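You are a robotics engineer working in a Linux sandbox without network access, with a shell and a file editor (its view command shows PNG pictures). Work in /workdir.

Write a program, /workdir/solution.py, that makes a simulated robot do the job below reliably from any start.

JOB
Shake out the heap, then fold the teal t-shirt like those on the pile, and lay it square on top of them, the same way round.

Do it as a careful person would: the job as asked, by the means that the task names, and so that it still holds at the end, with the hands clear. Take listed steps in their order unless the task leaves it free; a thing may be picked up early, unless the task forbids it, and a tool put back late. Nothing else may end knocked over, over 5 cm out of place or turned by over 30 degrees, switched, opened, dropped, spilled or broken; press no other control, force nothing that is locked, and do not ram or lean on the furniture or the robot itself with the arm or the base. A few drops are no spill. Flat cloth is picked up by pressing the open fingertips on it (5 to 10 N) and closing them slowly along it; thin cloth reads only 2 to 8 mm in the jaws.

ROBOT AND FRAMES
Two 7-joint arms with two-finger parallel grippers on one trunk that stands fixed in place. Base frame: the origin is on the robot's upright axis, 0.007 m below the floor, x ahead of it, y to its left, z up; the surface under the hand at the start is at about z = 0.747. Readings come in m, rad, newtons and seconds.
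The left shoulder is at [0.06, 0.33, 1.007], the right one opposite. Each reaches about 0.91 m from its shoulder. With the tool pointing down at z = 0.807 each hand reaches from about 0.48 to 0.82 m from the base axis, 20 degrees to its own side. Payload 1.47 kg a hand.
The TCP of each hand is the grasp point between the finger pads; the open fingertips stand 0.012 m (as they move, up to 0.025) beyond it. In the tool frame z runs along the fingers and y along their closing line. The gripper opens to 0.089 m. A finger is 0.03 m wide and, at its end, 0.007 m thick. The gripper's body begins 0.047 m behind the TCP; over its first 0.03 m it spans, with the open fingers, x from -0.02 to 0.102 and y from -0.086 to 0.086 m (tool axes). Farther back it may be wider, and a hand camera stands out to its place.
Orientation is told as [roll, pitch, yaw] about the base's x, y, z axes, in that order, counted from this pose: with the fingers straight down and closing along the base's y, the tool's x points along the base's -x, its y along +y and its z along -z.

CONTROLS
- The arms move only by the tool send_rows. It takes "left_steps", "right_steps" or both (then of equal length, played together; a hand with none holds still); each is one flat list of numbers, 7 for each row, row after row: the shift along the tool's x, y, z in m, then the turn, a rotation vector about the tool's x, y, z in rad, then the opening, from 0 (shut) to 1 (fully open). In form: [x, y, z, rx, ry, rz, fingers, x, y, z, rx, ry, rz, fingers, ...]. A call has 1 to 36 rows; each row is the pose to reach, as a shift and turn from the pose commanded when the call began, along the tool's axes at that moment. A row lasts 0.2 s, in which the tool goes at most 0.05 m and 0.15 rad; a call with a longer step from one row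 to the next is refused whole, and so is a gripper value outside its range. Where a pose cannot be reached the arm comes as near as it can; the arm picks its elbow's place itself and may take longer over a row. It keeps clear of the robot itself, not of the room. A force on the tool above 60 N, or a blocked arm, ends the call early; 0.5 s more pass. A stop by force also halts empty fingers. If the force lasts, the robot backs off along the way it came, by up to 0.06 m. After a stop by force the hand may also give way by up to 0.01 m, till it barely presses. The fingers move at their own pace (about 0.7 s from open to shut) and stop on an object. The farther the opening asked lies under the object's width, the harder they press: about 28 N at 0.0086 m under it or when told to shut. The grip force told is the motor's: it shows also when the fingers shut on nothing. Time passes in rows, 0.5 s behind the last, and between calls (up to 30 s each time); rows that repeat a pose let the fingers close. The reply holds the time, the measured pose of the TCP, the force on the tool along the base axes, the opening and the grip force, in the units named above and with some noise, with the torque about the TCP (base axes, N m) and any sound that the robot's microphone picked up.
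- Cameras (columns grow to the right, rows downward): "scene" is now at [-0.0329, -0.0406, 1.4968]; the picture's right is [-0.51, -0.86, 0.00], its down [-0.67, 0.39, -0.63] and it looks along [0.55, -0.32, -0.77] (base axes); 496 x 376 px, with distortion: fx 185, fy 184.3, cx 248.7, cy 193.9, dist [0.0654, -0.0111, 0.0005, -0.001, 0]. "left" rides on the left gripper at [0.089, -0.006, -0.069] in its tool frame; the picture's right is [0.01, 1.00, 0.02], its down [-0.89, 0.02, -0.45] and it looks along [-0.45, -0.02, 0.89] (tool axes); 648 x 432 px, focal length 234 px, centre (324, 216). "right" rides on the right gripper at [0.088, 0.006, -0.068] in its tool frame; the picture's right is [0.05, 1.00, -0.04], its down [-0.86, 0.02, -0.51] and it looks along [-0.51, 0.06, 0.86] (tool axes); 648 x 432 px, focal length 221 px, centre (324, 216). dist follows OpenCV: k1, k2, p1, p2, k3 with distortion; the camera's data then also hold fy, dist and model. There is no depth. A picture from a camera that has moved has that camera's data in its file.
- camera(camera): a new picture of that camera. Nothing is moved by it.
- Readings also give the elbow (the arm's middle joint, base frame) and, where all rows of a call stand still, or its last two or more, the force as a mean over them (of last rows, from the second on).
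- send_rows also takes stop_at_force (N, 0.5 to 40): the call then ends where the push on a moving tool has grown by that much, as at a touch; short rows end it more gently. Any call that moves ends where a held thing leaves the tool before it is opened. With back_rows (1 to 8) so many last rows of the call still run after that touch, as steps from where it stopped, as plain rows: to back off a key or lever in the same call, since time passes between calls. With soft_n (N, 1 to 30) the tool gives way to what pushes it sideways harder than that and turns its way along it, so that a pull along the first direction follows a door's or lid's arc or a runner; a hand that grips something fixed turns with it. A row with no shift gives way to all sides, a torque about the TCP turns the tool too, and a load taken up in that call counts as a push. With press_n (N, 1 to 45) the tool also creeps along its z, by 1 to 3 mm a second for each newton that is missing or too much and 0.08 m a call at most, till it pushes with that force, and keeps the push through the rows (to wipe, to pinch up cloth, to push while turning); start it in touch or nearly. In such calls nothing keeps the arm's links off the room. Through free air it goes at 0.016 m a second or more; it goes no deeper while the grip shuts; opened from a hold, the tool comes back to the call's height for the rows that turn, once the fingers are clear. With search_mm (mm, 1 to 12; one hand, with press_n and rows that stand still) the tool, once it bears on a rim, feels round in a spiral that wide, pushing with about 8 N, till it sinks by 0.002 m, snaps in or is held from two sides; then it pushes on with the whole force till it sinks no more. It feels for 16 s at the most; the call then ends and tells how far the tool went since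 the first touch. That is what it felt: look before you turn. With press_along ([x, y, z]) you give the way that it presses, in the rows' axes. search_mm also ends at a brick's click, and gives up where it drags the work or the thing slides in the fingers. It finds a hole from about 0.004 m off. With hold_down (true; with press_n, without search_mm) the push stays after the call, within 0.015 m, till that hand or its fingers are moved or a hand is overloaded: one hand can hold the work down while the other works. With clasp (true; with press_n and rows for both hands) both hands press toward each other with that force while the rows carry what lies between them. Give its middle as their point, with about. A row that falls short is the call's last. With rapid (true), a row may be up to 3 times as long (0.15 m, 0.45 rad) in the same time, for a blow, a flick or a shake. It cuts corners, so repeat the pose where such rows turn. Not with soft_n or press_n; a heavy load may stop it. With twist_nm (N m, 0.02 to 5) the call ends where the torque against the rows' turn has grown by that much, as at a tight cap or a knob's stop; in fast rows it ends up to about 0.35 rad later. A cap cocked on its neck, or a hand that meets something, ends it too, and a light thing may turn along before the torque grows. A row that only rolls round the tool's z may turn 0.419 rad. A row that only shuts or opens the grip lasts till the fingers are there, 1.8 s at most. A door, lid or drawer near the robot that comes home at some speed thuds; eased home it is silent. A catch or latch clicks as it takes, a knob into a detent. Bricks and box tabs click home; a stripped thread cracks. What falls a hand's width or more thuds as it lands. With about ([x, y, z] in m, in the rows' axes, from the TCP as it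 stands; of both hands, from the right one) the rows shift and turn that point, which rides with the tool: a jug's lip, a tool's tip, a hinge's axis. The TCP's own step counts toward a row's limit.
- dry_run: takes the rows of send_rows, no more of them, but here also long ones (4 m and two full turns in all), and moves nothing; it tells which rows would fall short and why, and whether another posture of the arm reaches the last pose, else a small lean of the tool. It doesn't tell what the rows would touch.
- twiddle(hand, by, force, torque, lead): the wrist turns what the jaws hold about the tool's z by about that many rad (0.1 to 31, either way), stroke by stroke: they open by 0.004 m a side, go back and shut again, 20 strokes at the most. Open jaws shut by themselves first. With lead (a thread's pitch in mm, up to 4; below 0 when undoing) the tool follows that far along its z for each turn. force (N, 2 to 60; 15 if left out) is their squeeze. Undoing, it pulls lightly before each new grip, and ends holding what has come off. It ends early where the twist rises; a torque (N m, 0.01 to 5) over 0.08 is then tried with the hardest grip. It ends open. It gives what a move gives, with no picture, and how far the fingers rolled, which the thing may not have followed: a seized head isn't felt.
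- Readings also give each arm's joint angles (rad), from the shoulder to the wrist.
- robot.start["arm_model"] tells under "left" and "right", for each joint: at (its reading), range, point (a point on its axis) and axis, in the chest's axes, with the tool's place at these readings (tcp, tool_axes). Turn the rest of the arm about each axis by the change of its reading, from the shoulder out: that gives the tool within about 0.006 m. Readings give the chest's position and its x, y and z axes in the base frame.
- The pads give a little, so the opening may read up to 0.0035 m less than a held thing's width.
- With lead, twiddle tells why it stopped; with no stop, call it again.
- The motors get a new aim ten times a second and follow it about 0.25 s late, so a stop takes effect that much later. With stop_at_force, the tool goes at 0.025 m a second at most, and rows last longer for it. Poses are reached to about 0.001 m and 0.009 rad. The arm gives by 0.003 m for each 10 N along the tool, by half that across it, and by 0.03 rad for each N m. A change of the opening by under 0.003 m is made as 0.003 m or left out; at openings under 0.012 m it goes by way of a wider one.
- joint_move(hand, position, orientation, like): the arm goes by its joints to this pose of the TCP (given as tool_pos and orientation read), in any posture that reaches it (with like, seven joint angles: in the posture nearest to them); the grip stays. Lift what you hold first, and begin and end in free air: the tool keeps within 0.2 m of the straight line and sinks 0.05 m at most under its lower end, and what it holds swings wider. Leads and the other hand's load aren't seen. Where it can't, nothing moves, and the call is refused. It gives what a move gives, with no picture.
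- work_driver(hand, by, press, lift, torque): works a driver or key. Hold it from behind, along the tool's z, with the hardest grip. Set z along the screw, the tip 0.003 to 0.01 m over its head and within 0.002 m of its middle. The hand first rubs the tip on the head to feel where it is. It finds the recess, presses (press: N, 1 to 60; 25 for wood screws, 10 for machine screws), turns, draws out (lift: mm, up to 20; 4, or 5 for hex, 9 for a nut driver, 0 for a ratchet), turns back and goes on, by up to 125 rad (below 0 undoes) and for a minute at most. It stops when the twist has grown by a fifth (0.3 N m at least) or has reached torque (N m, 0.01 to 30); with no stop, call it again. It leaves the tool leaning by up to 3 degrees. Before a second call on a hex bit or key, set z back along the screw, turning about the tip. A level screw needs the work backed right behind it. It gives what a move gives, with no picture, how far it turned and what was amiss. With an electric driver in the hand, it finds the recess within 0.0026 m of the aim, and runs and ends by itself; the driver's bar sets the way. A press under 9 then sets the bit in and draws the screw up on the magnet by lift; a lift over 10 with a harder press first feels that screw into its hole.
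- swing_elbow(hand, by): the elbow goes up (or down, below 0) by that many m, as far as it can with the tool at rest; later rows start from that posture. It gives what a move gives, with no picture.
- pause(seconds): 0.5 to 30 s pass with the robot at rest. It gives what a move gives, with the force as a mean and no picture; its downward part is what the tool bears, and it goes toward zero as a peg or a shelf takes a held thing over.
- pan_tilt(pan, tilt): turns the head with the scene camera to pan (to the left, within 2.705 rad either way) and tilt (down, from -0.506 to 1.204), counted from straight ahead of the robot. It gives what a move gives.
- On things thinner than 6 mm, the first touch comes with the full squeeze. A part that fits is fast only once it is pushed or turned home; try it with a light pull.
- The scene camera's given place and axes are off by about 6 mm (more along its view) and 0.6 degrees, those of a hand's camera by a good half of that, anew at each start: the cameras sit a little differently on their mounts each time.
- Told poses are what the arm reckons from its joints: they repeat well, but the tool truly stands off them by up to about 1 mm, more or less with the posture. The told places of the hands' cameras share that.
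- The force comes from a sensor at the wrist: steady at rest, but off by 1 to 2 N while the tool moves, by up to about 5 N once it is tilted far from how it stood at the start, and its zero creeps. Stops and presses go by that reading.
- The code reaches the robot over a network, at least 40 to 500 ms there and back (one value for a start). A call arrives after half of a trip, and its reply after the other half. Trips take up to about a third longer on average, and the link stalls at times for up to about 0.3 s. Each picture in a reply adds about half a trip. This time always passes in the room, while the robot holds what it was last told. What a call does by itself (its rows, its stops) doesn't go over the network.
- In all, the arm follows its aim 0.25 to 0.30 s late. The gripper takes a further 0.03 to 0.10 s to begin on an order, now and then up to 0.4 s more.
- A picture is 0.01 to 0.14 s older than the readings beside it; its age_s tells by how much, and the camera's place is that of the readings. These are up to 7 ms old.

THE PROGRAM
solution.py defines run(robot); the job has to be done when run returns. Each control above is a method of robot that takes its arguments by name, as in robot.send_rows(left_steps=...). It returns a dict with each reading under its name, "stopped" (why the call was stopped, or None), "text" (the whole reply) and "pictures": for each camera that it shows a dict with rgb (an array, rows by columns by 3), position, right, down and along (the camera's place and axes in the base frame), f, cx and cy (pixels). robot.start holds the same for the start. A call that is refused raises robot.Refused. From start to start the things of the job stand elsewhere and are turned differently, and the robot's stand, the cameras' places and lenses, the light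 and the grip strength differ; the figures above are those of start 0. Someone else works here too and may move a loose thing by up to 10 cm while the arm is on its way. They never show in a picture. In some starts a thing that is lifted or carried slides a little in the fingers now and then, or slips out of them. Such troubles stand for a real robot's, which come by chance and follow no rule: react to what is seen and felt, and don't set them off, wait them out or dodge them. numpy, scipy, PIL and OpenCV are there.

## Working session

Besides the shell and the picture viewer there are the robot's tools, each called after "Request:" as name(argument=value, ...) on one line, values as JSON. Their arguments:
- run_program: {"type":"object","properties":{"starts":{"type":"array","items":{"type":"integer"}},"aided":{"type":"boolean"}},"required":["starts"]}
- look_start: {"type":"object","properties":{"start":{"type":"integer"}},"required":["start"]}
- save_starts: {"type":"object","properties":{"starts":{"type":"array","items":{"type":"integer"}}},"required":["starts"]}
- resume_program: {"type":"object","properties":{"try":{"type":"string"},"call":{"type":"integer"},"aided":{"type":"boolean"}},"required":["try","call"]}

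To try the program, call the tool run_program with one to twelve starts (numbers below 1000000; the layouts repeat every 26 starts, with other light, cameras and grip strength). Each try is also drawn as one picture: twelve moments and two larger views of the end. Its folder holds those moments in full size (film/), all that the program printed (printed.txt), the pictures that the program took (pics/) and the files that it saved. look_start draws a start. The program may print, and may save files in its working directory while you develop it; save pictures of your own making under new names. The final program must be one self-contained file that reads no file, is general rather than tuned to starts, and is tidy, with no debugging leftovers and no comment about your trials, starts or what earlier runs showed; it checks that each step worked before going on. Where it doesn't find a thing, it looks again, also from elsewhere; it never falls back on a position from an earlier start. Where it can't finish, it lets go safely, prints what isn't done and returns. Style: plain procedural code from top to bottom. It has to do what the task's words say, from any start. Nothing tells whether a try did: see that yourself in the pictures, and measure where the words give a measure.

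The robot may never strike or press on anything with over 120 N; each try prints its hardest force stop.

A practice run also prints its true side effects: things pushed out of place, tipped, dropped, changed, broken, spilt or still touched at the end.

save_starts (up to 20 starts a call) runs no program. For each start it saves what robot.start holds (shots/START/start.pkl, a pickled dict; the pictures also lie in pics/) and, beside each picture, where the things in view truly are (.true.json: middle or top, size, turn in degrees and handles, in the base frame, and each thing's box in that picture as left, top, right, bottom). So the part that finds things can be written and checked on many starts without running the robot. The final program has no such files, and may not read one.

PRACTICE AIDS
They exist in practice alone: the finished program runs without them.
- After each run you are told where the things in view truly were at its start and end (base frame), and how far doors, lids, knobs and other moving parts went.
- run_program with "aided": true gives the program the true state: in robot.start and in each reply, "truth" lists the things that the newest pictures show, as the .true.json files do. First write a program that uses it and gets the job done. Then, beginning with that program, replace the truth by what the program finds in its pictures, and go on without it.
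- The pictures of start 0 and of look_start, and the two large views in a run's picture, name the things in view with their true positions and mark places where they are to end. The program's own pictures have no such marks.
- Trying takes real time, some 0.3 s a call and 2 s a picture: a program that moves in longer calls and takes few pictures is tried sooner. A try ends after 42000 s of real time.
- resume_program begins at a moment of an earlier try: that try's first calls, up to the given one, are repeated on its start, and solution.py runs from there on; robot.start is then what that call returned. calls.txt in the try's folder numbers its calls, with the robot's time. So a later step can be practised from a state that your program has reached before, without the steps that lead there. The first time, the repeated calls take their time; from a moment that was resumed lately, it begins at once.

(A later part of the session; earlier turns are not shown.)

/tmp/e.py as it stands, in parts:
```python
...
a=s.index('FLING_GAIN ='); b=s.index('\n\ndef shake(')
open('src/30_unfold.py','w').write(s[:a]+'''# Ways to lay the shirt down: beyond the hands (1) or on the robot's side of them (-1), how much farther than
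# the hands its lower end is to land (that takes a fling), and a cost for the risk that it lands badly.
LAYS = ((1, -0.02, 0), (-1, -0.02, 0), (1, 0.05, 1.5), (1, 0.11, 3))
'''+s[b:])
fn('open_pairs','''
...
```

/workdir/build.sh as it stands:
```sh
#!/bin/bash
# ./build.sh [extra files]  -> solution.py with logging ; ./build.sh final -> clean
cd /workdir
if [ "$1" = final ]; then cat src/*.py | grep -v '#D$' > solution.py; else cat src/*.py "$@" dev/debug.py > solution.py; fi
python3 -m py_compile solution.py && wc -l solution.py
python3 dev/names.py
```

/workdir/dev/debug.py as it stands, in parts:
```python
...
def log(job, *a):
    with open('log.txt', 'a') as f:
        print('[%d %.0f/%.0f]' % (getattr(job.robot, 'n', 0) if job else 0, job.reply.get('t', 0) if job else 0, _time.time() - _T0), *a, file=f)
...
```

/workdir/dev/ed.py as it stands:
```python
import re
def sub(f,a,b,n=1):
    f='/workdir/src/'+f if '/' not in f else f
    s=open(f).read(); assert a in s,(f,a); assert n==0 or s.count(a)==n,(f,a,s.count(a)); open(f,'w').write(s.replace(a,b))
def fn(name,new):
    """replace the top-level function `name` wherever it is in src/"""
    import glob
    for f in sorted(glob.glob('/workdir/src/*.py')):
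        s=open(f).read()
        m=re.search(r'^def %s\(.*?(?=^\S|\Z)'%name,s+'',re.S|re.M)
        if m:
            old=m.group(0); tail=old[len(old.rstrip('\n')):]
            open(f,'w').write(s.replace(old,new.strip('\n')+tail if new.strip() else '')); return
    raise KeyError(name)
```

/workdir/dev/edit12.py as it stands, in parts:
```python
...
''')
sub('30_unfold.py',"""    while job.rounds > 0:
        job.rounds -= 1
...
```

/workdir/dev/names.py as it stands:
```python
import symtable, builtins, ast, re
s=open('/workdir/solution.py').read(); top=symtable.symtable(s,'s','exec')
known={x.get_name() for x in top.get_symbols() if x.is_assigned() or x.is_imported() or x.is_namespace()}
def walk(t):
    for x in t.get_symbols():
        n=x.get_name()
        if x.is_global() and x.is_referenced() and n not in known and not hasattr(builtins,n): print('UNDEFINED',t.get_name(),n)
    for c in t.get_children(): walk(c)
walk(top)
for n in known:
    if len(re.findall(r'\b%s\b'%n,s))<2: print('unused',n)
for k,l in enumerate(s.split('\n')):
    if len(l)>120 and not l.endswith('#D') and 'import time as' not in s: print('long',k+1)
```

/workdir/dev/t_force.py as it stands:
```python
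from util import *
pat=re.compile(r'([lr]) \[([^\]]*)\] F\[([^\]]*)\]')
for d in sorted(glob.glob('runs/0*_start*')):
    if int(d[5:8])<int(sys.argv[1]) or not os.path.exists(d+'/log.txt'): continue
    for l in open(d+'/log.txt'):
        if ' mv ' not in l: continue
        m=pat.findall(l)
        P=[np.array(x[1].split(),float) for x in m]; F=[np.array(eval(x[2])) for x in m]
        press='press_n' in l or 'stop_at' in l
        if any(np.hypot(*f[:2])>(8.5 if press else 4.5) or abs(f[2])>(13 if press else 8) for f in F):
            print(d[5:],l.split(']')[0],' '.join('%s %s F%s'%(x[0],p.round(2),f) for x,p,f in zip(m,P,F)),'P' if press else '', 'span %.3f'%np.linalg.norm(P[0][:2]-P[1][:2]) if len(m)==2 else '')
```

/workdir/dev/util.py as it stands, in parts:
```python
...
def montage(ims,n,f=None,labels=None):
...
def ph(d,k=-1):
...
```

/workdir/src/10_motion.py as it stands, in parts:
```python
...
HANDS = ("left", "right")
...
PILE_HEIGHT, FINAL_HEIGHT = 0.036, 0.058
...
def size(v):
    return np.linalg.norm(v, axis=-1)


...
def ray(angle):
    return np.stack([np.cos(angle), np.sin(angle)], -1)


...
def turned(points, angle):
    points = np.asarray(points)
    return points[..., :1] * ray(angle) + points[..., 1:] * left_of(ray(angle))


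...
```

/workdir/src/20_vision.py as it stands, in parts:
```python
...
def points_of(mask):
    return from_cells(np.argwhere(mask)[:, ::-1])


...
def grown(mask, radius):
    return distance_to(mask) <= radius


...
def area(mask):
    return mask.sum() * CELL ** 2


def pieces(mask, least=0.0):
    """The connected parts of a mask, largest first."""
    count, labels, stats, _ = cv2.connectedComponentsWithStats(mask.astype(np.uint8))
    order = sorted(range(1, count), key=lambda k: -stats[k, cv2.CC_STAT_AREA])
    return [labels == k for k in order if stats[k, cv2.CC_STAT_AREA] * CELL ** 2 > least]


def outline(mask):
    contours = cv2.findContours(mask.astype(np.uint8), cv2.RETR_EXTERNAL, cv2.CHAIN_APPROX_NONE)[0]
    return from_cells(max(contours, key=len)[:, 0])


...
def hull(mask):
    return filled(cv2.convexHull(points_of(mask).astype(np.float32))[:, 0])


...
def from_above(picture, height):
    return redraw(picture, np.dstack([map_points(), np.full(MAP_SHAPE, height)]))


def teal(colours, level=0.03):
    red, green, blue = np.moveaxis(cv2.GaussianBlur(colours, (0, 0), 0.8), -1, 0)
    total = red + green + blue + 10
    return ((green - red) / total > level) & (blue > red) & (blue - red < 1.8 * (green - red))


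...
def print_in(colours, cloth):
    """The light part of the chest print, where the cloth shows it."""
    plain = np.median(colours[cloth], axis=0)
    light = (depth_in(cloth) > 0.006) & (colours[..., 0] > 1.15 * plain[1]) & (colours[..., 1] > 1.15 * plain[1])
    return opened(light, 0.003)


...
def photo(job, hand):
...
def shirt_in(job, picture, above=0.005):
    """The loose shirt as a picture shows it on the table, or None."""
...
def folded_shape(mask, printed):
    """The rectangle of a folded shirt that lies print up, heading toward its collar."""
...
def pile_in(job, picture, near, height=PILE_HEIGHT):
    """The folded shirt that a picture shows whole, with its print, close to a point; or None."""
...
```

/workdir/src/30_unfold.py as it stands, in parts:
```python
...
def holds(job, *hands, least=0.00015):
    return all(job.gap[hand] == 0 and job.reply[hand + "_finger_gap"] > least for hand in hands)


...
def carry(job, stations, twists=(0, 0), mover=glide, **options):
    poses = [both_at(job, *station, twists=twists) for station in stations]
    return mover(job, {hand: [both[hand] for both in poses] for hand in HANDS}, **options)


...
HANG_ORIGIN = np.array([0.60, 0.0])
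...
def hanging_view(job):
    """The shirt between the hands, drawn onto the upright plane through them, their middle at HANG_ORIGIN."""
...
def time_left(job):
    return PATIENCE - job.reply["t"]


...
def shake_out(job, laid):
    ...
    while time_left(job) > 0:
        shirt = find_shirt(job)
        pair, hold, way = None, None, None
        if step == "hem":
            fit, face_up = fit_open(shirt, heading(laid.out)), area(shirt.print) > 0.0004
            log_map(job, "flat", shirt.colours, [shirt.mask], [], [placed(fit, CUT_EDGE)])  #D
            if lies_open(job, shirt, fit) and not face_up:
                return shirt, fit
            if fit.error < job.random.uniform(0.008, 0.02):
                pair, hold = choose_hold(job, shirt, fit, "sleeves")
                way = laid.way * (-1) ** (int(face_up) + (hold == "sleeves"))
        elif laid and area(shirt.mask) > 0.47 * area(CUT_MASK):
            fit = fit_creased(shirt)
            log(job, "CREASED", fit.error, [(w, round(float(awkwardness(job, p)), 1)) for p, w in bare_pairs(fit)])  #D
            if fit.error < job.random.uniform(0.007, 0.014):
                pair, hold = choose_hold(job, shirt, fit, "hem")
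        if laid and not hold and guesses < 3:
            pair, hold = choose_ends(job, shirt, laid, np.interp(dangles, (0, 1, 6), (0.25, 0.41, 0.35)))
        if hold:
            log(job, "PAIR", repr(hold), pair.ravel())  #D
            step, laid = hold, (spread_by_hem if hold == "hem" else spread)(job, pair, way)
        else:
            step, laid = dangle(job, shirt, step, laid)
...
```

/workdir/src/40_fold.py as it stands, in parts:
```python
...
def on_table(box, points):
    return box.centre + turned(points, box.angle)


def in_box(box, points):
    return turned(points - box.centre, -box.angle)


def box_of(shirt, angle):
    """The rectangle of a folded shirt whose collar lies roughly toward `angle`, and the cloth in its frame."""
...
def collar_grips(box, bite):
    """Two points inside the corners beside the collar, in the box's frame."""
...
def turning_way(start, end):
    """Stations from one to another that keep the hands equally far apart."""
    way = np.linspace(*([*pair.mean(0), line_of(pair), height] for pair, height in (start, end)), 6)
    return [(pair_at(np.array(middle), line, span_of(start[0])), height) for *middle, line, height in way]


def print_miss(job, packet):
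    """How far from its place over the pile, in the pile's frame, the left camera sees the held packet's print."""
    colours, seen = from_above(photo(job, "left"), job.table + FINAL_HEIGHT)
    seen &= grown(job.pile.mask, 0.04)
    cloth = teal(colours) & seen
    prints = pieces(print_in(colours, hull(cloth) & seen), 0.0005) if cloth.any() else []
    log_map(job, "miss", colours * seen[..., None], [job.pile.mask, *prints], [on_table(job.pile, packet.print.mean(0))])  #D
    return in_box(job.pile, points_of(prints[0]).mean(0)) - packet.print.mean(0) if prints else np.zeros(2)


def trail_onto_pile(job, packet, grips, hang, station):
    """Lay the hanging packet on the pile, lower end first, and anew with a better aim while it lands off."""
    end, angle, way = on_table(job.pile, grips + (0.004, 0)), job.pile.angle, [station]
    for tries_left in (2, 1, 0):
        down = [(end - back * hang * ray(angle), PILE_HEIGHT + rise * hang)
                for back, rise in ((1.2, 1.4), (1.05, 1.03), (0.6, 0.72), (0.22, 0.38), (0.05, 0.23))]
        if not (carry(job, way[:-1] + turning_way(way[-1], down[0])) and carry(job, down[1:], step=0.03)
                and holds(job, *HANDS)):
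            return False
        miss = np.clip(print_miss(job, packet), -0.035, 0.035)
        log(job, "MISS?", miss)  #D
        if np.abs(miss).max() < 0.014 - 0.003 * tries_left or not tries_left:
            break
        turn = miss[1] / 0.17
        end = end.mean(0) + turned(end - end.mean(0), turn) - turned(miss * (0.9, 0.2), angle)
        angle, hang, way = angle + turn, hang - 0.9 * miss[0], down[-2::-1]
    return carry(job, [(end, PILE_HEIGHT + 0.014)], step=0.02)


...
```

View /workdir/view/a.png

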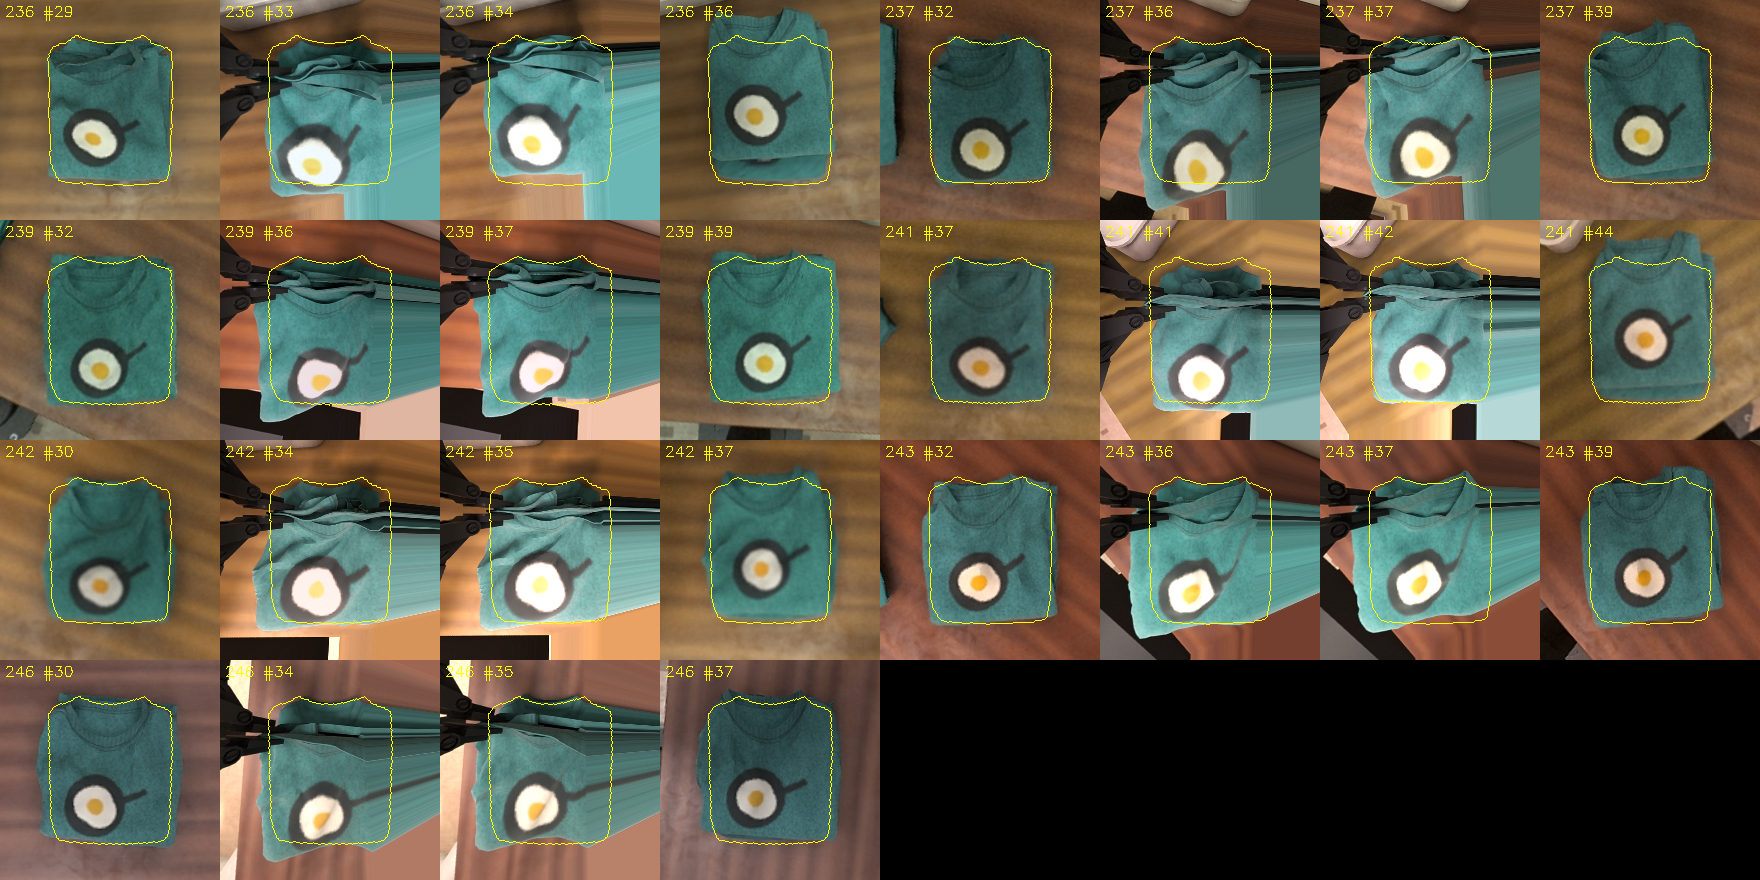

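```bash
cd /workdir && cat > dev/t_brush.py <<'EOF'
from t_fit import *
ims=[];LB=[]
for d in sorted(glob.glob('runs/%s*'%sys.argv[1])):
    k=0
    for l in open(d+'/log.txt'):
        if ' photo ' in l: k=int(l.split(' photo ')[1].split()[0])
        if 'NEAT?' in l: nk=k
        if 'ONPILE' in l:
            job,p,T=ph(d[5:],nk); sh=shirt_in(job,p,0.014); b=folded_shape(sh.mask,sh.print)
            out=[d[-3:],'pk c %.0f'%(1000*in_box(b,np.array(T['centre'][:2]))[0]),'A%.0f'%(1e4*area(sh.print))]
            for kk in (k-2,k-1,k):
                job,p,T=ph(d[5:],kk)
                colours,seen=from_above(p,job.table+FINAL_HEIGHT); seen&=grown(job.pile.mask,.04); pr=pieces(print_in(colours,hull(teal(colours)&seen)&seen),.0005)
                C=in_box(job.pile,np.array(T['corners'])[:,:2])
                out+=['|','c %.0f back %.0f'%(1000*in_box(job.pile,np.array(T['centre'][:2]))[0],1000*np.sort(C[:,0])[:2].mean()),'slv',(1000*in_box(job.pile,np.array(T['own_corners'])[2:,:2])[:,0]).round(),'pr',(1000*(in_box(job.pile,points_of(pr[0]).mean(0))-in_box(b,b.print_at))).round() if pr else None,'A%.0f'%(1e4*area(pr[0])) if pr else '']
                if kk==k-1: ims.append(cv2.resize(p['rgb'],None,fx=.7,fy=.7)); LB.append(d[-3:]+' g%.1f %.1f'%(1000*job.reply['left_finger_gap'],1000*job.reply['right_finger_gap']))
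            print(*out)
montage(ims,4,'view/a.png',LB)
EOF
python3 dev/t_brush.py 035
```

```text
236 pk c -7 A26 | c 17 back -71 slv [-5.  2.] pr [-5.  1.] A40 | c 22 back -63 slv [3. 7.] pr None  | c 27 back -64 slv [4. 6.] pr [33. -2.] A29
237 pk c -12 A31 | c -2 back -87 slv [  5. -74.] pr [-7. -3.] A38 | c 7 back -78 slv [  9. -65.] pr None  | c 3 back -85 slv [  9. -71.] pr [21. -1.] A28
239 pk c -8 A27 | c -6 back -94 slv [ 29. -67.] pr [-3. -0.] A29 | c 1 back -88 slv [ 32. -61.] pr [-16.  11.] A17 | c -1 back -93 slv [ 31. -64.] pr [ 9. -7.] A27
241 pk c -7 A30 | c -6 back -92 slv [-12. -55.] pr [-2.  0.] A35 | c 0 back -84 slv [ -3. -48.] pr [-22.  29.] A32 | c 15 back -76 slv [ 12. -41.] pr [41. -5.] A29
242 pk c -12 A28 | c -13 back -98 slv [-12. -47.] pr [-1.  0.] A39 | c -7 back -92 slv [-10. -43.] pr None  | c -3 back -91 slv [-11. -43.] pr [25. -2.] A26
243 pk c -6 A26 | c -7 back -95 slv [  9. -55.] pr [-2.  1.] A30 | c -2 back -92 slv [ 14. -51.] pr None  | c -4 back -96 slv [ 13. -54.] pr [ 7. -7.] A26
246 pk c -12 A30 | c -8 back -92 slv [-14. -45.] pr [-1. -1.] A32 | c -2 back -84 slv [-11. -40.] pr None  | c -5 back -94 slv [-14. -43.] pr [12. -2.] A27
```

View /workdir/view/a.png

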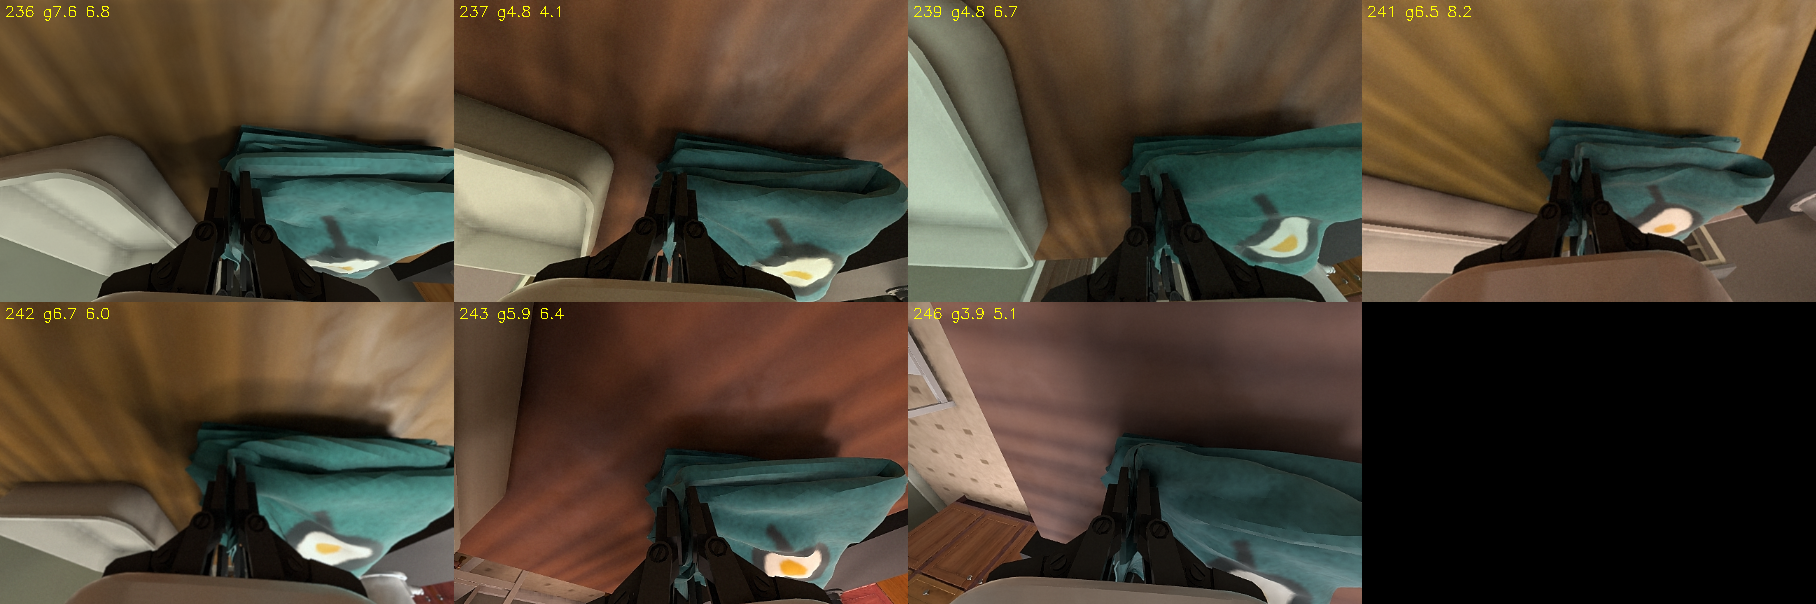

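```bash
cd /workdir && cat > dev/t_skew.py <<'EOF'
from t_fit import *
R=[];ims=[];LB=[]
nums=lambda s:[float(x) for x in re.findall(r'-?\d+\.?\d*(?:e-?\d+)?',s)]
for d in sorted(glob.glob('runs/0*_start*')):
    if int(d[5:8])<int(sys.argv[1]) or not os.path.exists(d+'/log.txt'): continue
    k=0;done=False
    for l in open(d+'/log.txt'):
        if ' photo ' in l: k=int(l.split(' photo ')[1].split()[0])
        if 'NEAT?' in l: nk=k; ms=[]
        if 'MISS?' in l: ms.append(nums(l.split('?')[1]))
        if 'TOGETHER' in l: tk=k; done=False
        if 'ONPILE' in l and not done:
            done=True
            job,p,T=ph(d[5:],nk); sh=shirt_in(job,p,0.014); b=folded_shape(sh.mask,sh.print); pr=in_box(b,b.print_at); c0=in_box(b,np.array(T['centre'][:2])) if T else 0
            b=box_of(sh,b.angle); gx=collar_grips(b,.04)[:,0].mean()
            job,p,T=ph(d[5:],k); a=pile_in(job,p,job.pile.centre,FINAL_HEIGHT); corr=-0.9*sum(m[0] for m in ms[:-1])
            off=in_box(job.pile,a.print_at)-pr; front=in_box(job.pile,outline(a.mask))[:,0].max()-job.pile.length/2; c=in_box(job.pile,np.array(T['centre'][:2]))-c0 if T else off
            job,p,T=ph(d[5:],tk); h=hanging_view(job)
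            P=points_of(h.mask)-HANG_ORIGIN; Q=(points_of(print_in(h.colours,hull(h.mask)))-HANG_ORIGIN).mean(0)
            mid=P[np.abs(P[:,0])<.04]
            R.append((int(d[-3:]),*1000*np.array((off[0]-corr,c[0]-corr,front-corr,Q[1]+gx-pr[0],P[:,1].mean()+gx,mid[:,1].mean()+gx,np.percentile(mid[:,1],98),job.reply['left_finger_gap']+job.reply['right_finger_gap'],pr[0]))))
R=np.array(R); print('run print centre front | hprint hmean hmid htop gaps pr'); print(R[np.argsort(R[:,1])].round().astype(int)); print(np.corrcoef(R.T)[1:4,4:]); print(R.mean(0),R.std(0))
for j in (4,5,6,7):
  for i in (1,2): f=np.polyfit(R[:,j],R[:,i],1); print(j,i,f,np.std(R[:,i]-np.polyval(f,R[:,j])))
EOF
python3 dev/t_skew.py 32
```

```text
run print centre front | hprint hmean hmid htop gaps pr
[[187 -14  -8  14  27 -30 -26  18  12 -22]
 [158 -10 -10  -4 -30 -42 -31   6  10 -68]
 [209  -8 -11  -4 -21 -29 -21  16  12 -62]
 [243  -6 -11   2 -17 -25 -15  34  12 -48]
 [182  -6  -9  -4 -21 -30 -21  28  12 -45]
 [161  -4  -9  -5   4 -13  -8  22  10 -58]
 [208  -3  -6   1 -16 -27 -22  22  10 -40]
 [239  -3  -5  -4 -24 -27 -23  12  12 -58]
 [237  -2  -8  -1 -48 -39 -39  10   9 -59]
 [246  -2  -6  -4 -16 -28 -20  18   9 -54]
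 [193  -2  -7  -4   0 -17 -11  40  13 -59]
 [218  -1 -18  -5 -17 -32 -30  16  10 -50]
 [188  -1  -7  12 -18 -27 -19  26  11 -36]
 [211  -1  -4  -4 -16 -28 -20  16  13 -47]
 [217  -1  -4   7 -12   5  33  46  14 -51]
 [165   0  -9  -3 -23 -31 -24  16  10 -51]
 [185   0 -30  -4 -29 -33 -32  16   8 -47]
 [166   0  -5  -4  -4 -29 -25  18  10 -68]
 [236   2   2   8 -32 -32 -23  22  14 -42]
 [162   3   0  -2 -14 -24 -16  28  14 -56]
 [215  10   5  22  -3  -8  -2  42  11 -34]
 [183  10   2   7  -9 -19 -14  26  15 -50]
 [157  14   0   0   2 -25 -16  18  11 -49]
 [192  16   2  14   3 -17 -13  18  12 -38]
 [163  16   9   0  -9 -21 -16  15  13 -58]
 [242  18   1   7 -23 -17 -10  34  13 -54]
 [210  18   9  16 -10 -17 -11  32  14 -47]
 [220  26   7  19  -6 -20 -14  28  12 -45]
 [241  27   8  22 -16 -32 -25  26  15 -55]
 [191  34  26  29  -7 -25 -16  54  14 -45]]
[[0.14  0.278 0.197 0.444 0.451 0.065]
 [0.275 0.321 0.305 0.511 0.641 0.133]
 [0.329 0.319 0.291 0.592 0.465 0.557]]
[200.833   4.391  -3.207   4.272 -13.457 -24.602 -17.675  24.109  11.803 -49.916] [28.782 11.555  9.741  9.801 13.604  9.132 12.216 10.863  1.882  9.841]
4 1 [0.119 5.986] 11.44216941148873
4 2 [ 0.197 -0.56 ] 9.36574836072878
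5 1 [ 0.352 13.046] 11.099535938988621
5 2 [0.342 5.218] 9.224815276811599
6 1 [0.187 7.688] 11.328275361819662
6 2 [0.243 1.093] 9.276157293284768
7 1 [ 0.472 -6.997] 10.353620856485229
7 2 [  0.458 -14.256] 8.37236631971097
```

```bash
cd /workdir && MARK=1 python3 dev/seq.py 0.8 8 0.27 035_start234:31,35,36,37,38,41 035_start235:28,32,33,34,35 035_start244:16,24,25,29,30 035_start245:24,32,33,34,35,36 035_start236:23,28 && echo ok
```

```text
ok
```

View /workdir/view/a.png

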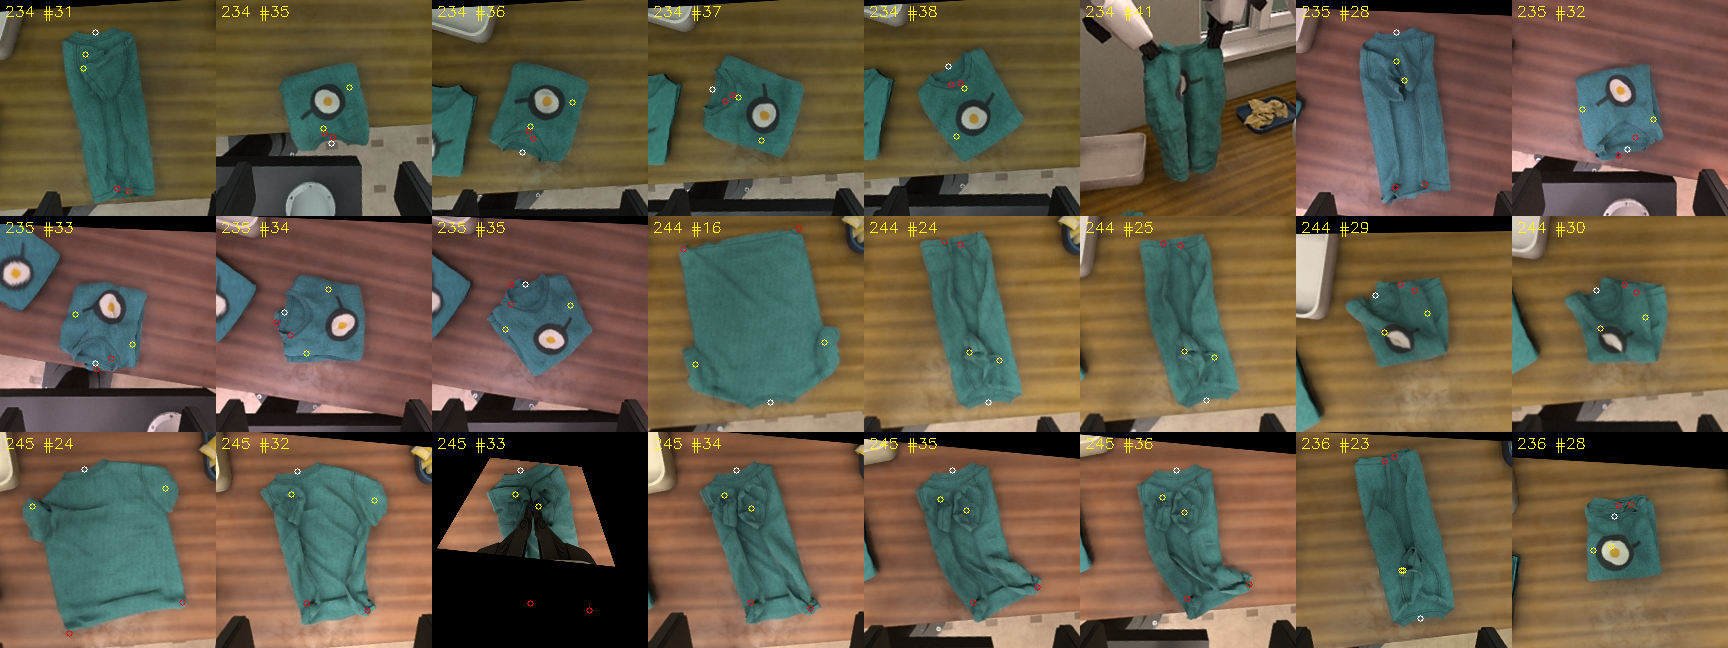

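```bash
cd /workdir && grep -h -B1 '!!' runs/035_start240/log.txt runs/034_start218/log.txt | grep -v stop_at_force | grep -B1 '!!' | cut -c1-330; python3 dev/t_force.py 35; python3 dev/seq.py 0.5 8 0.36 035_start240:14,17,18,20,21,23,24,25,26,27,28,29 035_start234:10,11,12,14
```

```text
[29 72/252]  mv r [ 0.475 -0.322  1.37  -0.952  0.331 -0.058] F[0.6, 0.1, -0.8] g6.4:4 {'rapid': True} 
[30 76/283]  mv r [ 0.469 -0.308  1.126 -0.952 -0.006 -0.004] F[0.2, 0.0, -0.6] g0.0:18  !! stopped in row 13 (right hand): the held thing left the tool; the commanded pose is now the measured one ['stopped in row 13 (right hand): the held thing left the tool; the commanded pose is now the measured one']
--
[46 134/711]  mv l [ 0.545 -0.209  0.782 -2.14  -0.007 -0.092] F[0.1, -0.2, 0.7] g39.5:0 r [ 0.315 -0.568  0.777 -2.14  -0.004  0.007] F[-0.1, 0.1, 0.0] g38.7:0  
[47 136/729]  mv l [ 0.544 -0.21   0.774 -2.131 -0.006 -0.093] F[0.1, -0.3, 1.8] g31.7:0 r [ 0.316 -0.571  0.77  -2.137  0.     0.   ] F[-0.2, 0.1, 0.1] g33.3:0 {'press_n': 7} !! stopped in row 5 (right hand): the held thing left the tool; the commanded pose is now the measured one ['stopped in row 5 (right hand): the held thing
```

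View /workdir/view/a.png

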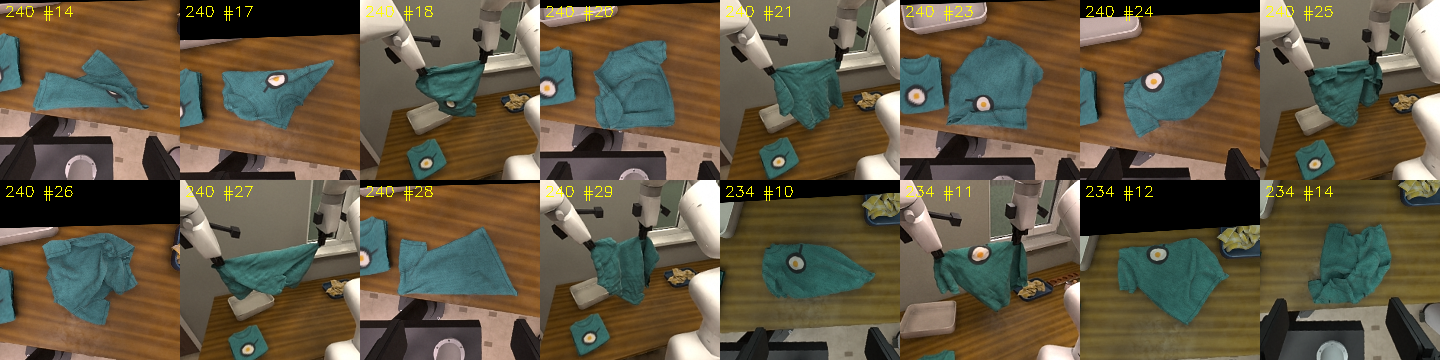

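```bash
cd /workdir && cat > dev/t_thr.py <<'EOF'
from t_fit import *
nums=lambda s:[float(x) for x in re.findall(r'-?\d+\.?\d*(?:e-?\d+)?',s)]
R=[]
for d in sorted(glob.glob('runs/0*_start*')):
    if int(d[5:8])<31 or not os.path.exists(d+'/log.txt'): continue
    prev=None;last=None
    for l in open(d+'/log.txt'):
        if ' photo ' in l and 'own_corners' in l and 'right' in l[:40]: k=int(l.split(' photo ')[1].split()[0]); T=eval(l[l.index('{'):])
        if 'CREASED' in l: last=('C',nums(l.split('CREASED')[1])[0])
        if 'OPEN?' in l: last=('O',nums(l.split('error')[1])[0])
        if 'SINGLE' in l: prev='rope'
        if '] PAIR' in l:
            name=l.split("'")[1]
            if name!='ends':
                pair=np.array(nums(l.split("'")[2])).reshape(2,2); C=np.array(T['own_corners'])[:,:2]; C=C[:2] if name=='hem' else C[2:]
                e=min(size(pair-C).max(),size(pair-C[::-1]).max())
                R.append((last[0],prev=='rope',last[1],name[0],e,d[-3:],k))
            prev=name
for key in (('C',True),('C',False),('O',False)):
    print(key,' '.join('%.1f%s%s'%(1000*r[2],r[3],'' if r[4]<(.06 if r[3]=='h' else .1) else '[BAD %s#%d]'%r[5:]) for r in sorted(R) if r[:2]==key))
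EOF
python3 dev/t_thr.py
```

```text
('C', True) 5.0h[BAD 240#24] 6.1s[BAD 183#10] 6.9s 8.4h[BAD 234#10] 10.1s[BAD 186#10] 10.7s[BAD 235#10]
('C', False) 1.6h 1.9h 1.9s 2.0h 2.1h 2.1s 2.1h 2.2h 2.2h 2.2s 2.2h 2.3s 2.3h 2.4h 2.4h 2.4h 2.4h 2.5h 2.6s 2.6h 2.6h 2.7s 2.8h 2.8h 2.9h 2.9h 2.9h 2.9h 2.9h 2.9h 3.1s 3.1h 3.1h 3.2h 3.3s 3.3h 3.3s 3.3h 3.4h 3.4h 3.4s 3.4h 3.4h 3.5h 3.5h 3.6s 3.6h 3.7h 3.7h 3.7s 3.8h 3.8s 3.8s 3.8s 3.9s 3.9h 3.9h 3.9s 4.0h 4.0s 4.0h 4.1s 4.1h 4.1h 4.1s 4.1h 4.3h 4.4h 4.4s 4.5s 4.6s 4.7h 4.8s 4.9h 4.9s 4.9s 5.0s 5.0s 5.0h 5.0s 5.0s 5.0h 5.1h 5.2h 5.2h 5.3s 5.4h 5.4h 5.4s 6.4s 6.6h 6.8h 6.9s 6.9s 7.3s 7.5h 8.0h 8.0h 8.3s 9.8s 10.5h 11.9h[BAD 216#31]
('O', False) 2.4s 2.4s 2.8s 2.9s 3.0s 3.3s 3.5s 3.6s 4.0s 4.4s 4.4s 4.4s 4.6h 4.8s 4.9s 4.9s 5.1s 5.1s 5.5s 6.2s 9.6s[BAD 216#34] 11.3s[BAD 240#20] 13.9s[BAD 240#26] 14.6h[BAD 234#12]
```

```bash
cd /workdir && cat > dev/edit15.py <<'EOF'
from ed import *
sub('30_unfold.py',"if fit.error < job.random.uniform(0.008, 0.02):","if fit.error < 0.008:")
sub('30_unfold.py',"        elif laid and area(shirt.mask) > 0.47","        if laid and laid.way and not hold and area(shirt.mask) > 0.47")
sub('30_unfold.py',"job.random.uniform(0.007, 0.014)","job.random.uniform(0.008, 0.012)")
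fn('print_miss','''
def sideways_miss(job, packet):
    """How far to the left of its place over the pile the left hand's camera sees the held packet's print."""
    colours, seen = from_above(photo(job, "left"), job.table + FINAL_HEIGHT + 0.012)
    seen &= grown(job.pile.mask, 0.04)
    cloth = teal(colours) & seen
    prints = pieces(print_in(colours, hull(cloth) & seen), 0.0005) if cloth.any() else []
    log(job, "MISS?", prints and in_box(job.pile, points_of(prints[0]).mean(0)) - packet.print.mean(0))  #D
    return in_box(job.pile, points_of(prints[0]))[:, 1].mean() - packet.print[:, 1].mean() if prints else 0.0
''')
fn('trail_onto_pile','''
def trail_onto_pile(job, packet, grips, hang, station):
    """Lay the hanging packet on the pile, lower end first, and anew with a better aim if it lands askew."""
    end, angle, way = on_table(job.pile, grips + (0.004, 0)), job.pile.angle, [station]
    for allowed in (0.009, 0.013, np.inf):
        down = [(end - back * hang * ray(angle), PILE_HEIGHT + rise * hang)
                for back, rise in ((1.2, 1.4), (1.05, 1.03), (0.6, 0.72), (0.22, 0.38), (0.05, 0.23))]
        if not (carry(job, way[:-1] + turning_way(way[-1], down[0])) and carry(job, down[1:], step=0.03)
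                and holds(job, *HANDS)):
            return False
        miss = sideways_miss(job, packet)
        if abs(miss) < allowed:
            break
        turn = np.clip(miss / 0.18, -0.15, 0.15)
        end, angle, way = end.mean(0) + turned(end - end.mean(0), turn), angle + turn, down[-2::-1]
    return carry(job, [(end, PILE_HEIGHT + 0.02)], step=0.02)
''')
EOF
cd dev && python3 edit15.py; cd ..; cat > dev/t_miss.py <<'EOF'
from t_fit import *
for d in sorted(glob.glob('runs/%s*'%sys.argv[1])):
    k=0
    for l in open(d+'/log.txt'):
        if ' photo ' in l: k=int(l.split(' photo ')[1].split()[0])
        if 'NEAT?' in l: nk=k
        if 'MISS?' in l:
            job,p,T=ph(d[5:],nk); sh=shirt_in(job,p,0.014); b=box_of(sh,folded_shape(sh.mask,sh.print).angle)
            job,p,T=ph(d[5:],k); print(d[-3:],'%.0f'%(1000*sideways_miss(job,b)),end=' ')
        if 'ONPILE' in l: print(l.split(']')[-2])
EOF
python3 dev/t_miss.py 035
```

```text
236 -1 236 -0  [ 0.033 -0.002
237 5 237 -3  [ 0.021 -0.001
239 1 239 -2  [ 0.009 -0.007
241 0 241 -1  [ 0.041 -0.005
242 4 242 -1  [ 0.025 -0.002
243 11 243 -1  [ 0.007 -0.007
246 -9 246 -2  [ 0.012 -0.002
```

```bash
cd /workdir && cat > dev/variant.py <<'EOF'
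PATIENCE = 1600
def leeway_of(job):
    return np.interp(time_left(job), (300, 700), (1.35, 1))
EOF
./build.sh dev/variant.py && python3 dev/mock2.py 033_start182 26 32 && timeout 100 python3 dev/mock.py 035_start246; grep -c . /tmp/mock/log.txt; grep -A8 Traceback /tmp/mock/log.txt; grep "ONPILE" /tmp/mock/log.txt; cp -r src old/src_036; df -h /workdir | tail -1
```

```text
1576 solution.py
True
True
Not done: the t-shirt is not to be seen on the table
214
/dev/vda        252G  5.8G   76G   8% /
```

Request:
run_program(starts=[13,14,15,16,17,18,19,20,21,22,23,24], aided=false)

```text
start 13: the program ran to its end; ended at 869 s after 248 calls; force stops 0; side effects: none; picture: runs/036_start13/film.png
truly, at the start (base frame, m): teal t-shirt middle [0.53, -0.398, 0.772], its own corners (two of the hem, then the upper outer ends) [[0.542, -0.286, 0.746], [0.499, -0.311, 0.746], [0.424, -0.434, 0.745], [0.599, -0.349, 0.745]], the middle of its top edge [0.499, -0.499, 0.746], 20% lying open; folded teal t-shirt middle [0.532, -0.003, 0.774]; folded teal t-shirt middle [0.539, 0.002, 0.754]
truly, at the end (base frame, m): teal t-shirt middle [0.526, 0.006, 0.794], its own corners (two of the hem, then the upper outer ends) [[0.613, 0.022, 0.795], [0.617, -0.036, 0.792], [0.558, -0.006, 0.788], [0.556, 0.104, 0.787]], the middle of its top edge [0.632, -0.016, 0.786], 28% lying open

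start 14: the program ran to its end; ended at 541 s after 184 calls; force stops 0; side effects: none; picture: runs/036_start14/film.png
truly, at the start (base frame, m): teal t-shirt middle [0.601, -0.336, 0.764], its own corners (two of the hem, then the upper outer ends) [[0.588, -0.234, 0.735], [0.586, -0.356, 0.735], [0.624, -0.415, 0.734], [0.638, -0.26, 0.735]], the middle of its top edge [0.566, -0.289, 0.735], 21% lying open; folded teal t-shirt middle [0.557, -0.006, 0.763]; folded teal t-shirt middle [0.563, 0.0, 0.743]
truly, at the end (base frame, m): teal t-shirt middle [0.543, -0.002, 0.783], its own corners (two of the hem, then the upper outer ends) [[0.633, 0.033, 0.791], [0.652, -0.035, 0.782], [0.555, -0.033, 0.778], [0.512, 0.088, 0.779]], the middle of its top edge [0.64, 0.013, 0.785], 28% lying open

start 15: the program ran to its end; ended at 1202 s after 387 calls; force stops 0; side effects: none; picture: runs/036_start15/film.png
truly, at the start (base frame, m): teal t-shirt middle [0.523, -0.23, 0.763], its own corners (two of the hem, then the upper outer ends) [[0.535, -0.299, 0.732], [0.532, -0.244, 0.732], [0.617, -0.179, 0.732], [0.457, -0.292, 0.732]], the middle of its top edge [0.526, -0.136, 0.732], 19% lying open; folded teal t-shirt middle [0.45, -0.009, 0.76]; folded teal t-shirt middle [0.45, 0.0, 0.74]
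truly, at the end (base frame, m): teal t-shirt middle [0.436, -0.021, 0.781], its own corners (two of the hem, then the upper outer ends) [[0.498, 0.077, 0.785], [0.538, 0.031, 0.783], [0.489, -0.051, 0.777], [0.388, -0.045, 0.774]], the middle of its top edge [0.512, 0.055, 0.779], 28% lying open

start 16: the program ran to its end; ended at 537 s after 176 calls; force stops 0; side effects: none; picture: runs/036_start16/film.png
truly, at the start (base frame, m): teal t-shirt middle [0.553, -0.349, 0.77], its own corners (two of the hem, then the upper outer ends) [[0.548, -0.279, 0.74], [0.545, -0.334, 0.739], [0.453, -0.389, 0.739], [0.625, -0.295, 0.739]], the middle of its top edge [0.538, -0.442, 0.74], 20% lying open; folded teal t-shirt middle [0.478, -0.047, 0.768]; folded teal t-shirt middle [0.474, -0.039, 0.748]; white basket middle [0.769, 0.016, 0.768], turned -84.0 degrees
truly, at the end (base frame, m): teal t-shirt middle [0.465, -0.059, 0.788], its own corners (two of the hem, then the upper outer ends) [[0.483, 0.035, 0.79], [0.503, 0.018, 0.79], [0.461, -0.039, 0.788], [0.415, -0.068, 0.784]], the middle of its top edge [0.486, 0.043, 0.781], 28% lying open

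start 17: the program ran to its end; ended at 426 s after 151 calls; force stops 0; side effects: none; picture: runs/036_start17/film.png
truly, at the start (base frame, m): teal t-shirt middle [0.561, -0.295, 0.779], its own corners (two of the hem, then the upper outer ends) [[0.64, -0.334, 0.75], [0.583, -0.284, 0.75], [0.513, -0.209, 0.749], [0.544, -0.376, 0.749]], the middle of its top edge [0.467, -0.287, 0.749], 21% lying open; folded teal t-shirt middle [0.503, 0.04, 0.777]; folded teal t-shirt middle [0.506, 0.048, 0.758]
truly, at the end (base frame, m): teal t-shirt middle [0.481, 0.042, 0.799], its own corners (two of the hem, then the upper outer ends) [[0.567, 0.092, 0.804], [0.578, 0.059, 0.794], [0.479, 0.053, 0.804], [0.445, 0.048, 0.797]], the middle of its top edge [0.574, 0.096, 0.808], 25% lying open

start 18: the program ran to its end; ended at 550 s after 173 calls; force stops 0; side effects: none; picture: runs/036_start18/film.png
truly, at the start (base frame, m): teal t-shirt middle [0.631, -0.309, 0.779], its own corners (two of the hem, then the upper outer ends) [[0.592, -0.252, 0.75], [0.638, -0.274, 0.756], [0.577, -0.365, 0.749], [0.712, -0.25, 0.749]], the middle of its top edge [0.639, -0.385, 0.749], 20% lying open; folded teal t-shirt middle [0.494, 0.003, 0.777]; folded teal t-shirt middle [0.499, 0.01, 0.758]; white basket middle [0.835, 0.057, 0.778], turned -78.0 degrees
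truly, at the end (base frame, m): teal t-shirt middle [0.484, 0.006, 0.798], its own corners (two of the hem, then the upper outer ends) [[0.586, 0.035, 0.802], [0.607, -0.024, 0.803], [0.479, -0.05, 0.8], [0.42, 0.089, 0.796]], the middle of its top edge [0.588, 0.013, 0.797], 28% lying open

start 19: the program ran to its end; ended at 597 s after 195 calls; force stops 0; side effects: none; picture: runs/036_start19/film.png
truly, at the start (base frame, m): teal t-shirt middle [0.45, -0.351, 0.775], its own corners (two of the hem, then the upper outer ends) [[0.434, -0.283, 0.749], [0.38, -0.304, 0.749], [0.362, -0.4, 0.749], [0.51, -0.273, 0.749]], the middle of its top edge [0.461, -0.434, 0.749], 21% lying open; folded teal t-shirt middle [0.451, 0.01, 0.777]; folded teal t-shirt middle [0.458, 0.014, 0.757]; white basket middle [0.754, -0.001, 0.778], turned -86.0 degrees
truly, at the end (base frame, m): teal t-shirt middle [0.447, 0.012, 0.797], its own corners (two of the hem, then the upper outer ends) [[0.521, 0.026, 0.802], [0.532, -0.023, 0.797], [0.444, -0.018, 0.797], [0.479, 0.034, 0.797]], the middle of its top edge [0.543, -0.019, 0.796], 28% lying open

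start 20: the program ran to its end; ended at 570 s after 198 calls; force stops 0; side effects: none; picture: runs/036_start20/film.png
truly, at the start (base frame, m): teal t-shirt middle [0.629, -0.215, 0.778], its own corners (two of the hem, then the upper outer ends) [[0.607, -0.172, 0.748], [0.613, -0.259, 0.748], [0.644, -0.196, 0.748], [0.719, -0.155, 0.753]], the middle of its top edge [0.724, -0.23, 0.756], 20% lying open; folded teal t-shirt middle [0.533, 0.101, 0.776]; folded teal t-shirt middle [0.54, 0.106, 0.757]
truly, at the end (base frame, m): teal t-shirt middle [0.525, 0.101, 0.797], its own corners (two of the hem, then the upper outer ends) [[0.611, 0.126, 0.801], [0.601, 0.039, 0.799], [0.538, 0.056, 0.795], [0.545, 0.189, 0.799]], the middle of its top edge [0.613, 0.08, 0.788], 26% lying open

start 21: the program ran to its end; ended at 1351 s after 397 calls; force stops 0; side effects: none; picture: runs/036_start21/film.png
truly, at the start (base frame, m): teal t-shirt middle [0.522, -0.355, 0.76], its own corners (two of the hem, then the upper outer ends) [[0.581, -0.405, 0.733], [0.554, -0.357, 0.746], [0.575, -0.266, 0.738], [0.442, -0.396, 0.732]], the middle of its top edge [0.538, -0.251, 0.733], 22% lying open; folded teal t-shirt middle [0.514, -0.055, 0.761]; folded teal t-shirt middle [0.521, -0.05, 0.741]
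truly, at the end (base frame, m): teal t-shirt middle [0.498, -0.058, 0.781], its own corners (two of the hem, then the upper outer ends) [[0.593, -0.06, 0.781], [0.567, -0.102, 0.78], [0.51, -0.089, 0.779], [0.533, -0.005, 0.779]], the middle of its top edge [0.606, -0.067, 0.773], 26% lying open

start 22: the program ran to its end; ended at 922 s after 276 calls; force stops 0; side effects: none; picture: runs/036_start22/film.png
truly, at the start (base frame, m): teal t-shirt middle [0.634, -0.332, 0.77], its own corners (two of the hem, then the upper outer ends) [[0.568, -0.275, 0.746], [0.611, -0.318, 0.744], [0.575, -0.427, 0.744], [0.636, -0.226, 0.744]], the middle of its top edge [0.672, -0.408, 0.745], 22% lying open; folded teal t-shirt middle [0.517, 0.045, 0.773]; folded teal t-shirt middle [0.518, 0.053, 0.753]
truly, at the end (base frame, m): teal t-shirt middle [0.505, 0.04, 0.793], its own corners (two of the hem, then the upper outer ends) [[0.565, 0.125, 0.796], [0.611, 0.084, 0.798], [0.491, 0.088, 0.797], [0.523, 0.003, 0.79]], the middle of its top edge [0.594, 0.1, 0.794], 27% lying open

start 23: the program ran to its end; ended at 905 s after 273 calls; force stops 0; side effects: none; picture: runs/036_start23/film.png
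truly, at the start (base frame, m): teal t-shirt middle [0.561, -0.304, 0.756], its own corners (two of the hem, then the upper outer ends) [[0.602, -0.344, 0.732], [0.582, -0.298, 0.739], [0.622, -0.258, 0.731], [0.515, -0.396, 0.731]], the middle of its top edge [0.527, -0.217, 0.732], 21% lying open; folded teal t-shirt middle [0.452, -0.025, 0.76]; folded teal t-shirt middle [0.459, -0.02, 0.74]; white basket middle [0.729, 0.133, 0.76], turned -86.0 degrees
truly, at the end (base frame, m): teal t-shirt middle [0.445, -0.016, 0.779], its own corners (two of the hem, then the upper outer ends) [[0.536, -0.003, 0.78], [0.501, -0.07, 0.78], [0.456, -0.052, 0.778], [0.499, 0.03, 0.777]], the middle of its top edge [0.544, -0.052, 0.772], 28% lying open

start 24: the program ran to its end; ended at 397 s after 140 calls; force stops 0; side effects: none; picture: runs/036_start24/film.png
truly, at the start (base frame, m): teal t-shirt middle [0.583, -0.353, 0.779], its own corners (two of the hem, then the upper outer ends) [[0.527, -0.329, 0.75], [0.573, -0.333, 0.773], [0.483, -0.409, 0.75], [0.589, -0.288, 0.75]], the middle of its top edge [0.568, -0.454, 0.756], 19% lying open; folded teal t-shirt middle [0.501, -0.081, 0.779]; folded teal t-shirt middle [0.503, -0.073, 0.759]; white basket middle [0.807, 0.059, 0.779], turned -92.0 degrees
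truly, at the end (base frame, m): teal t-shirt middle [0.48, -0.085, 0.799], its own corners (two of the hem, then the upper outer ends) [[0.542, -0.013, 0.796], [0.591, -0.085, 0.803], [0.484, -0.181, 0.8], [0.427, -0.048, 0.8]], the middle of its top edge [0.577, -0.059, 0.795], 27% lying open
```

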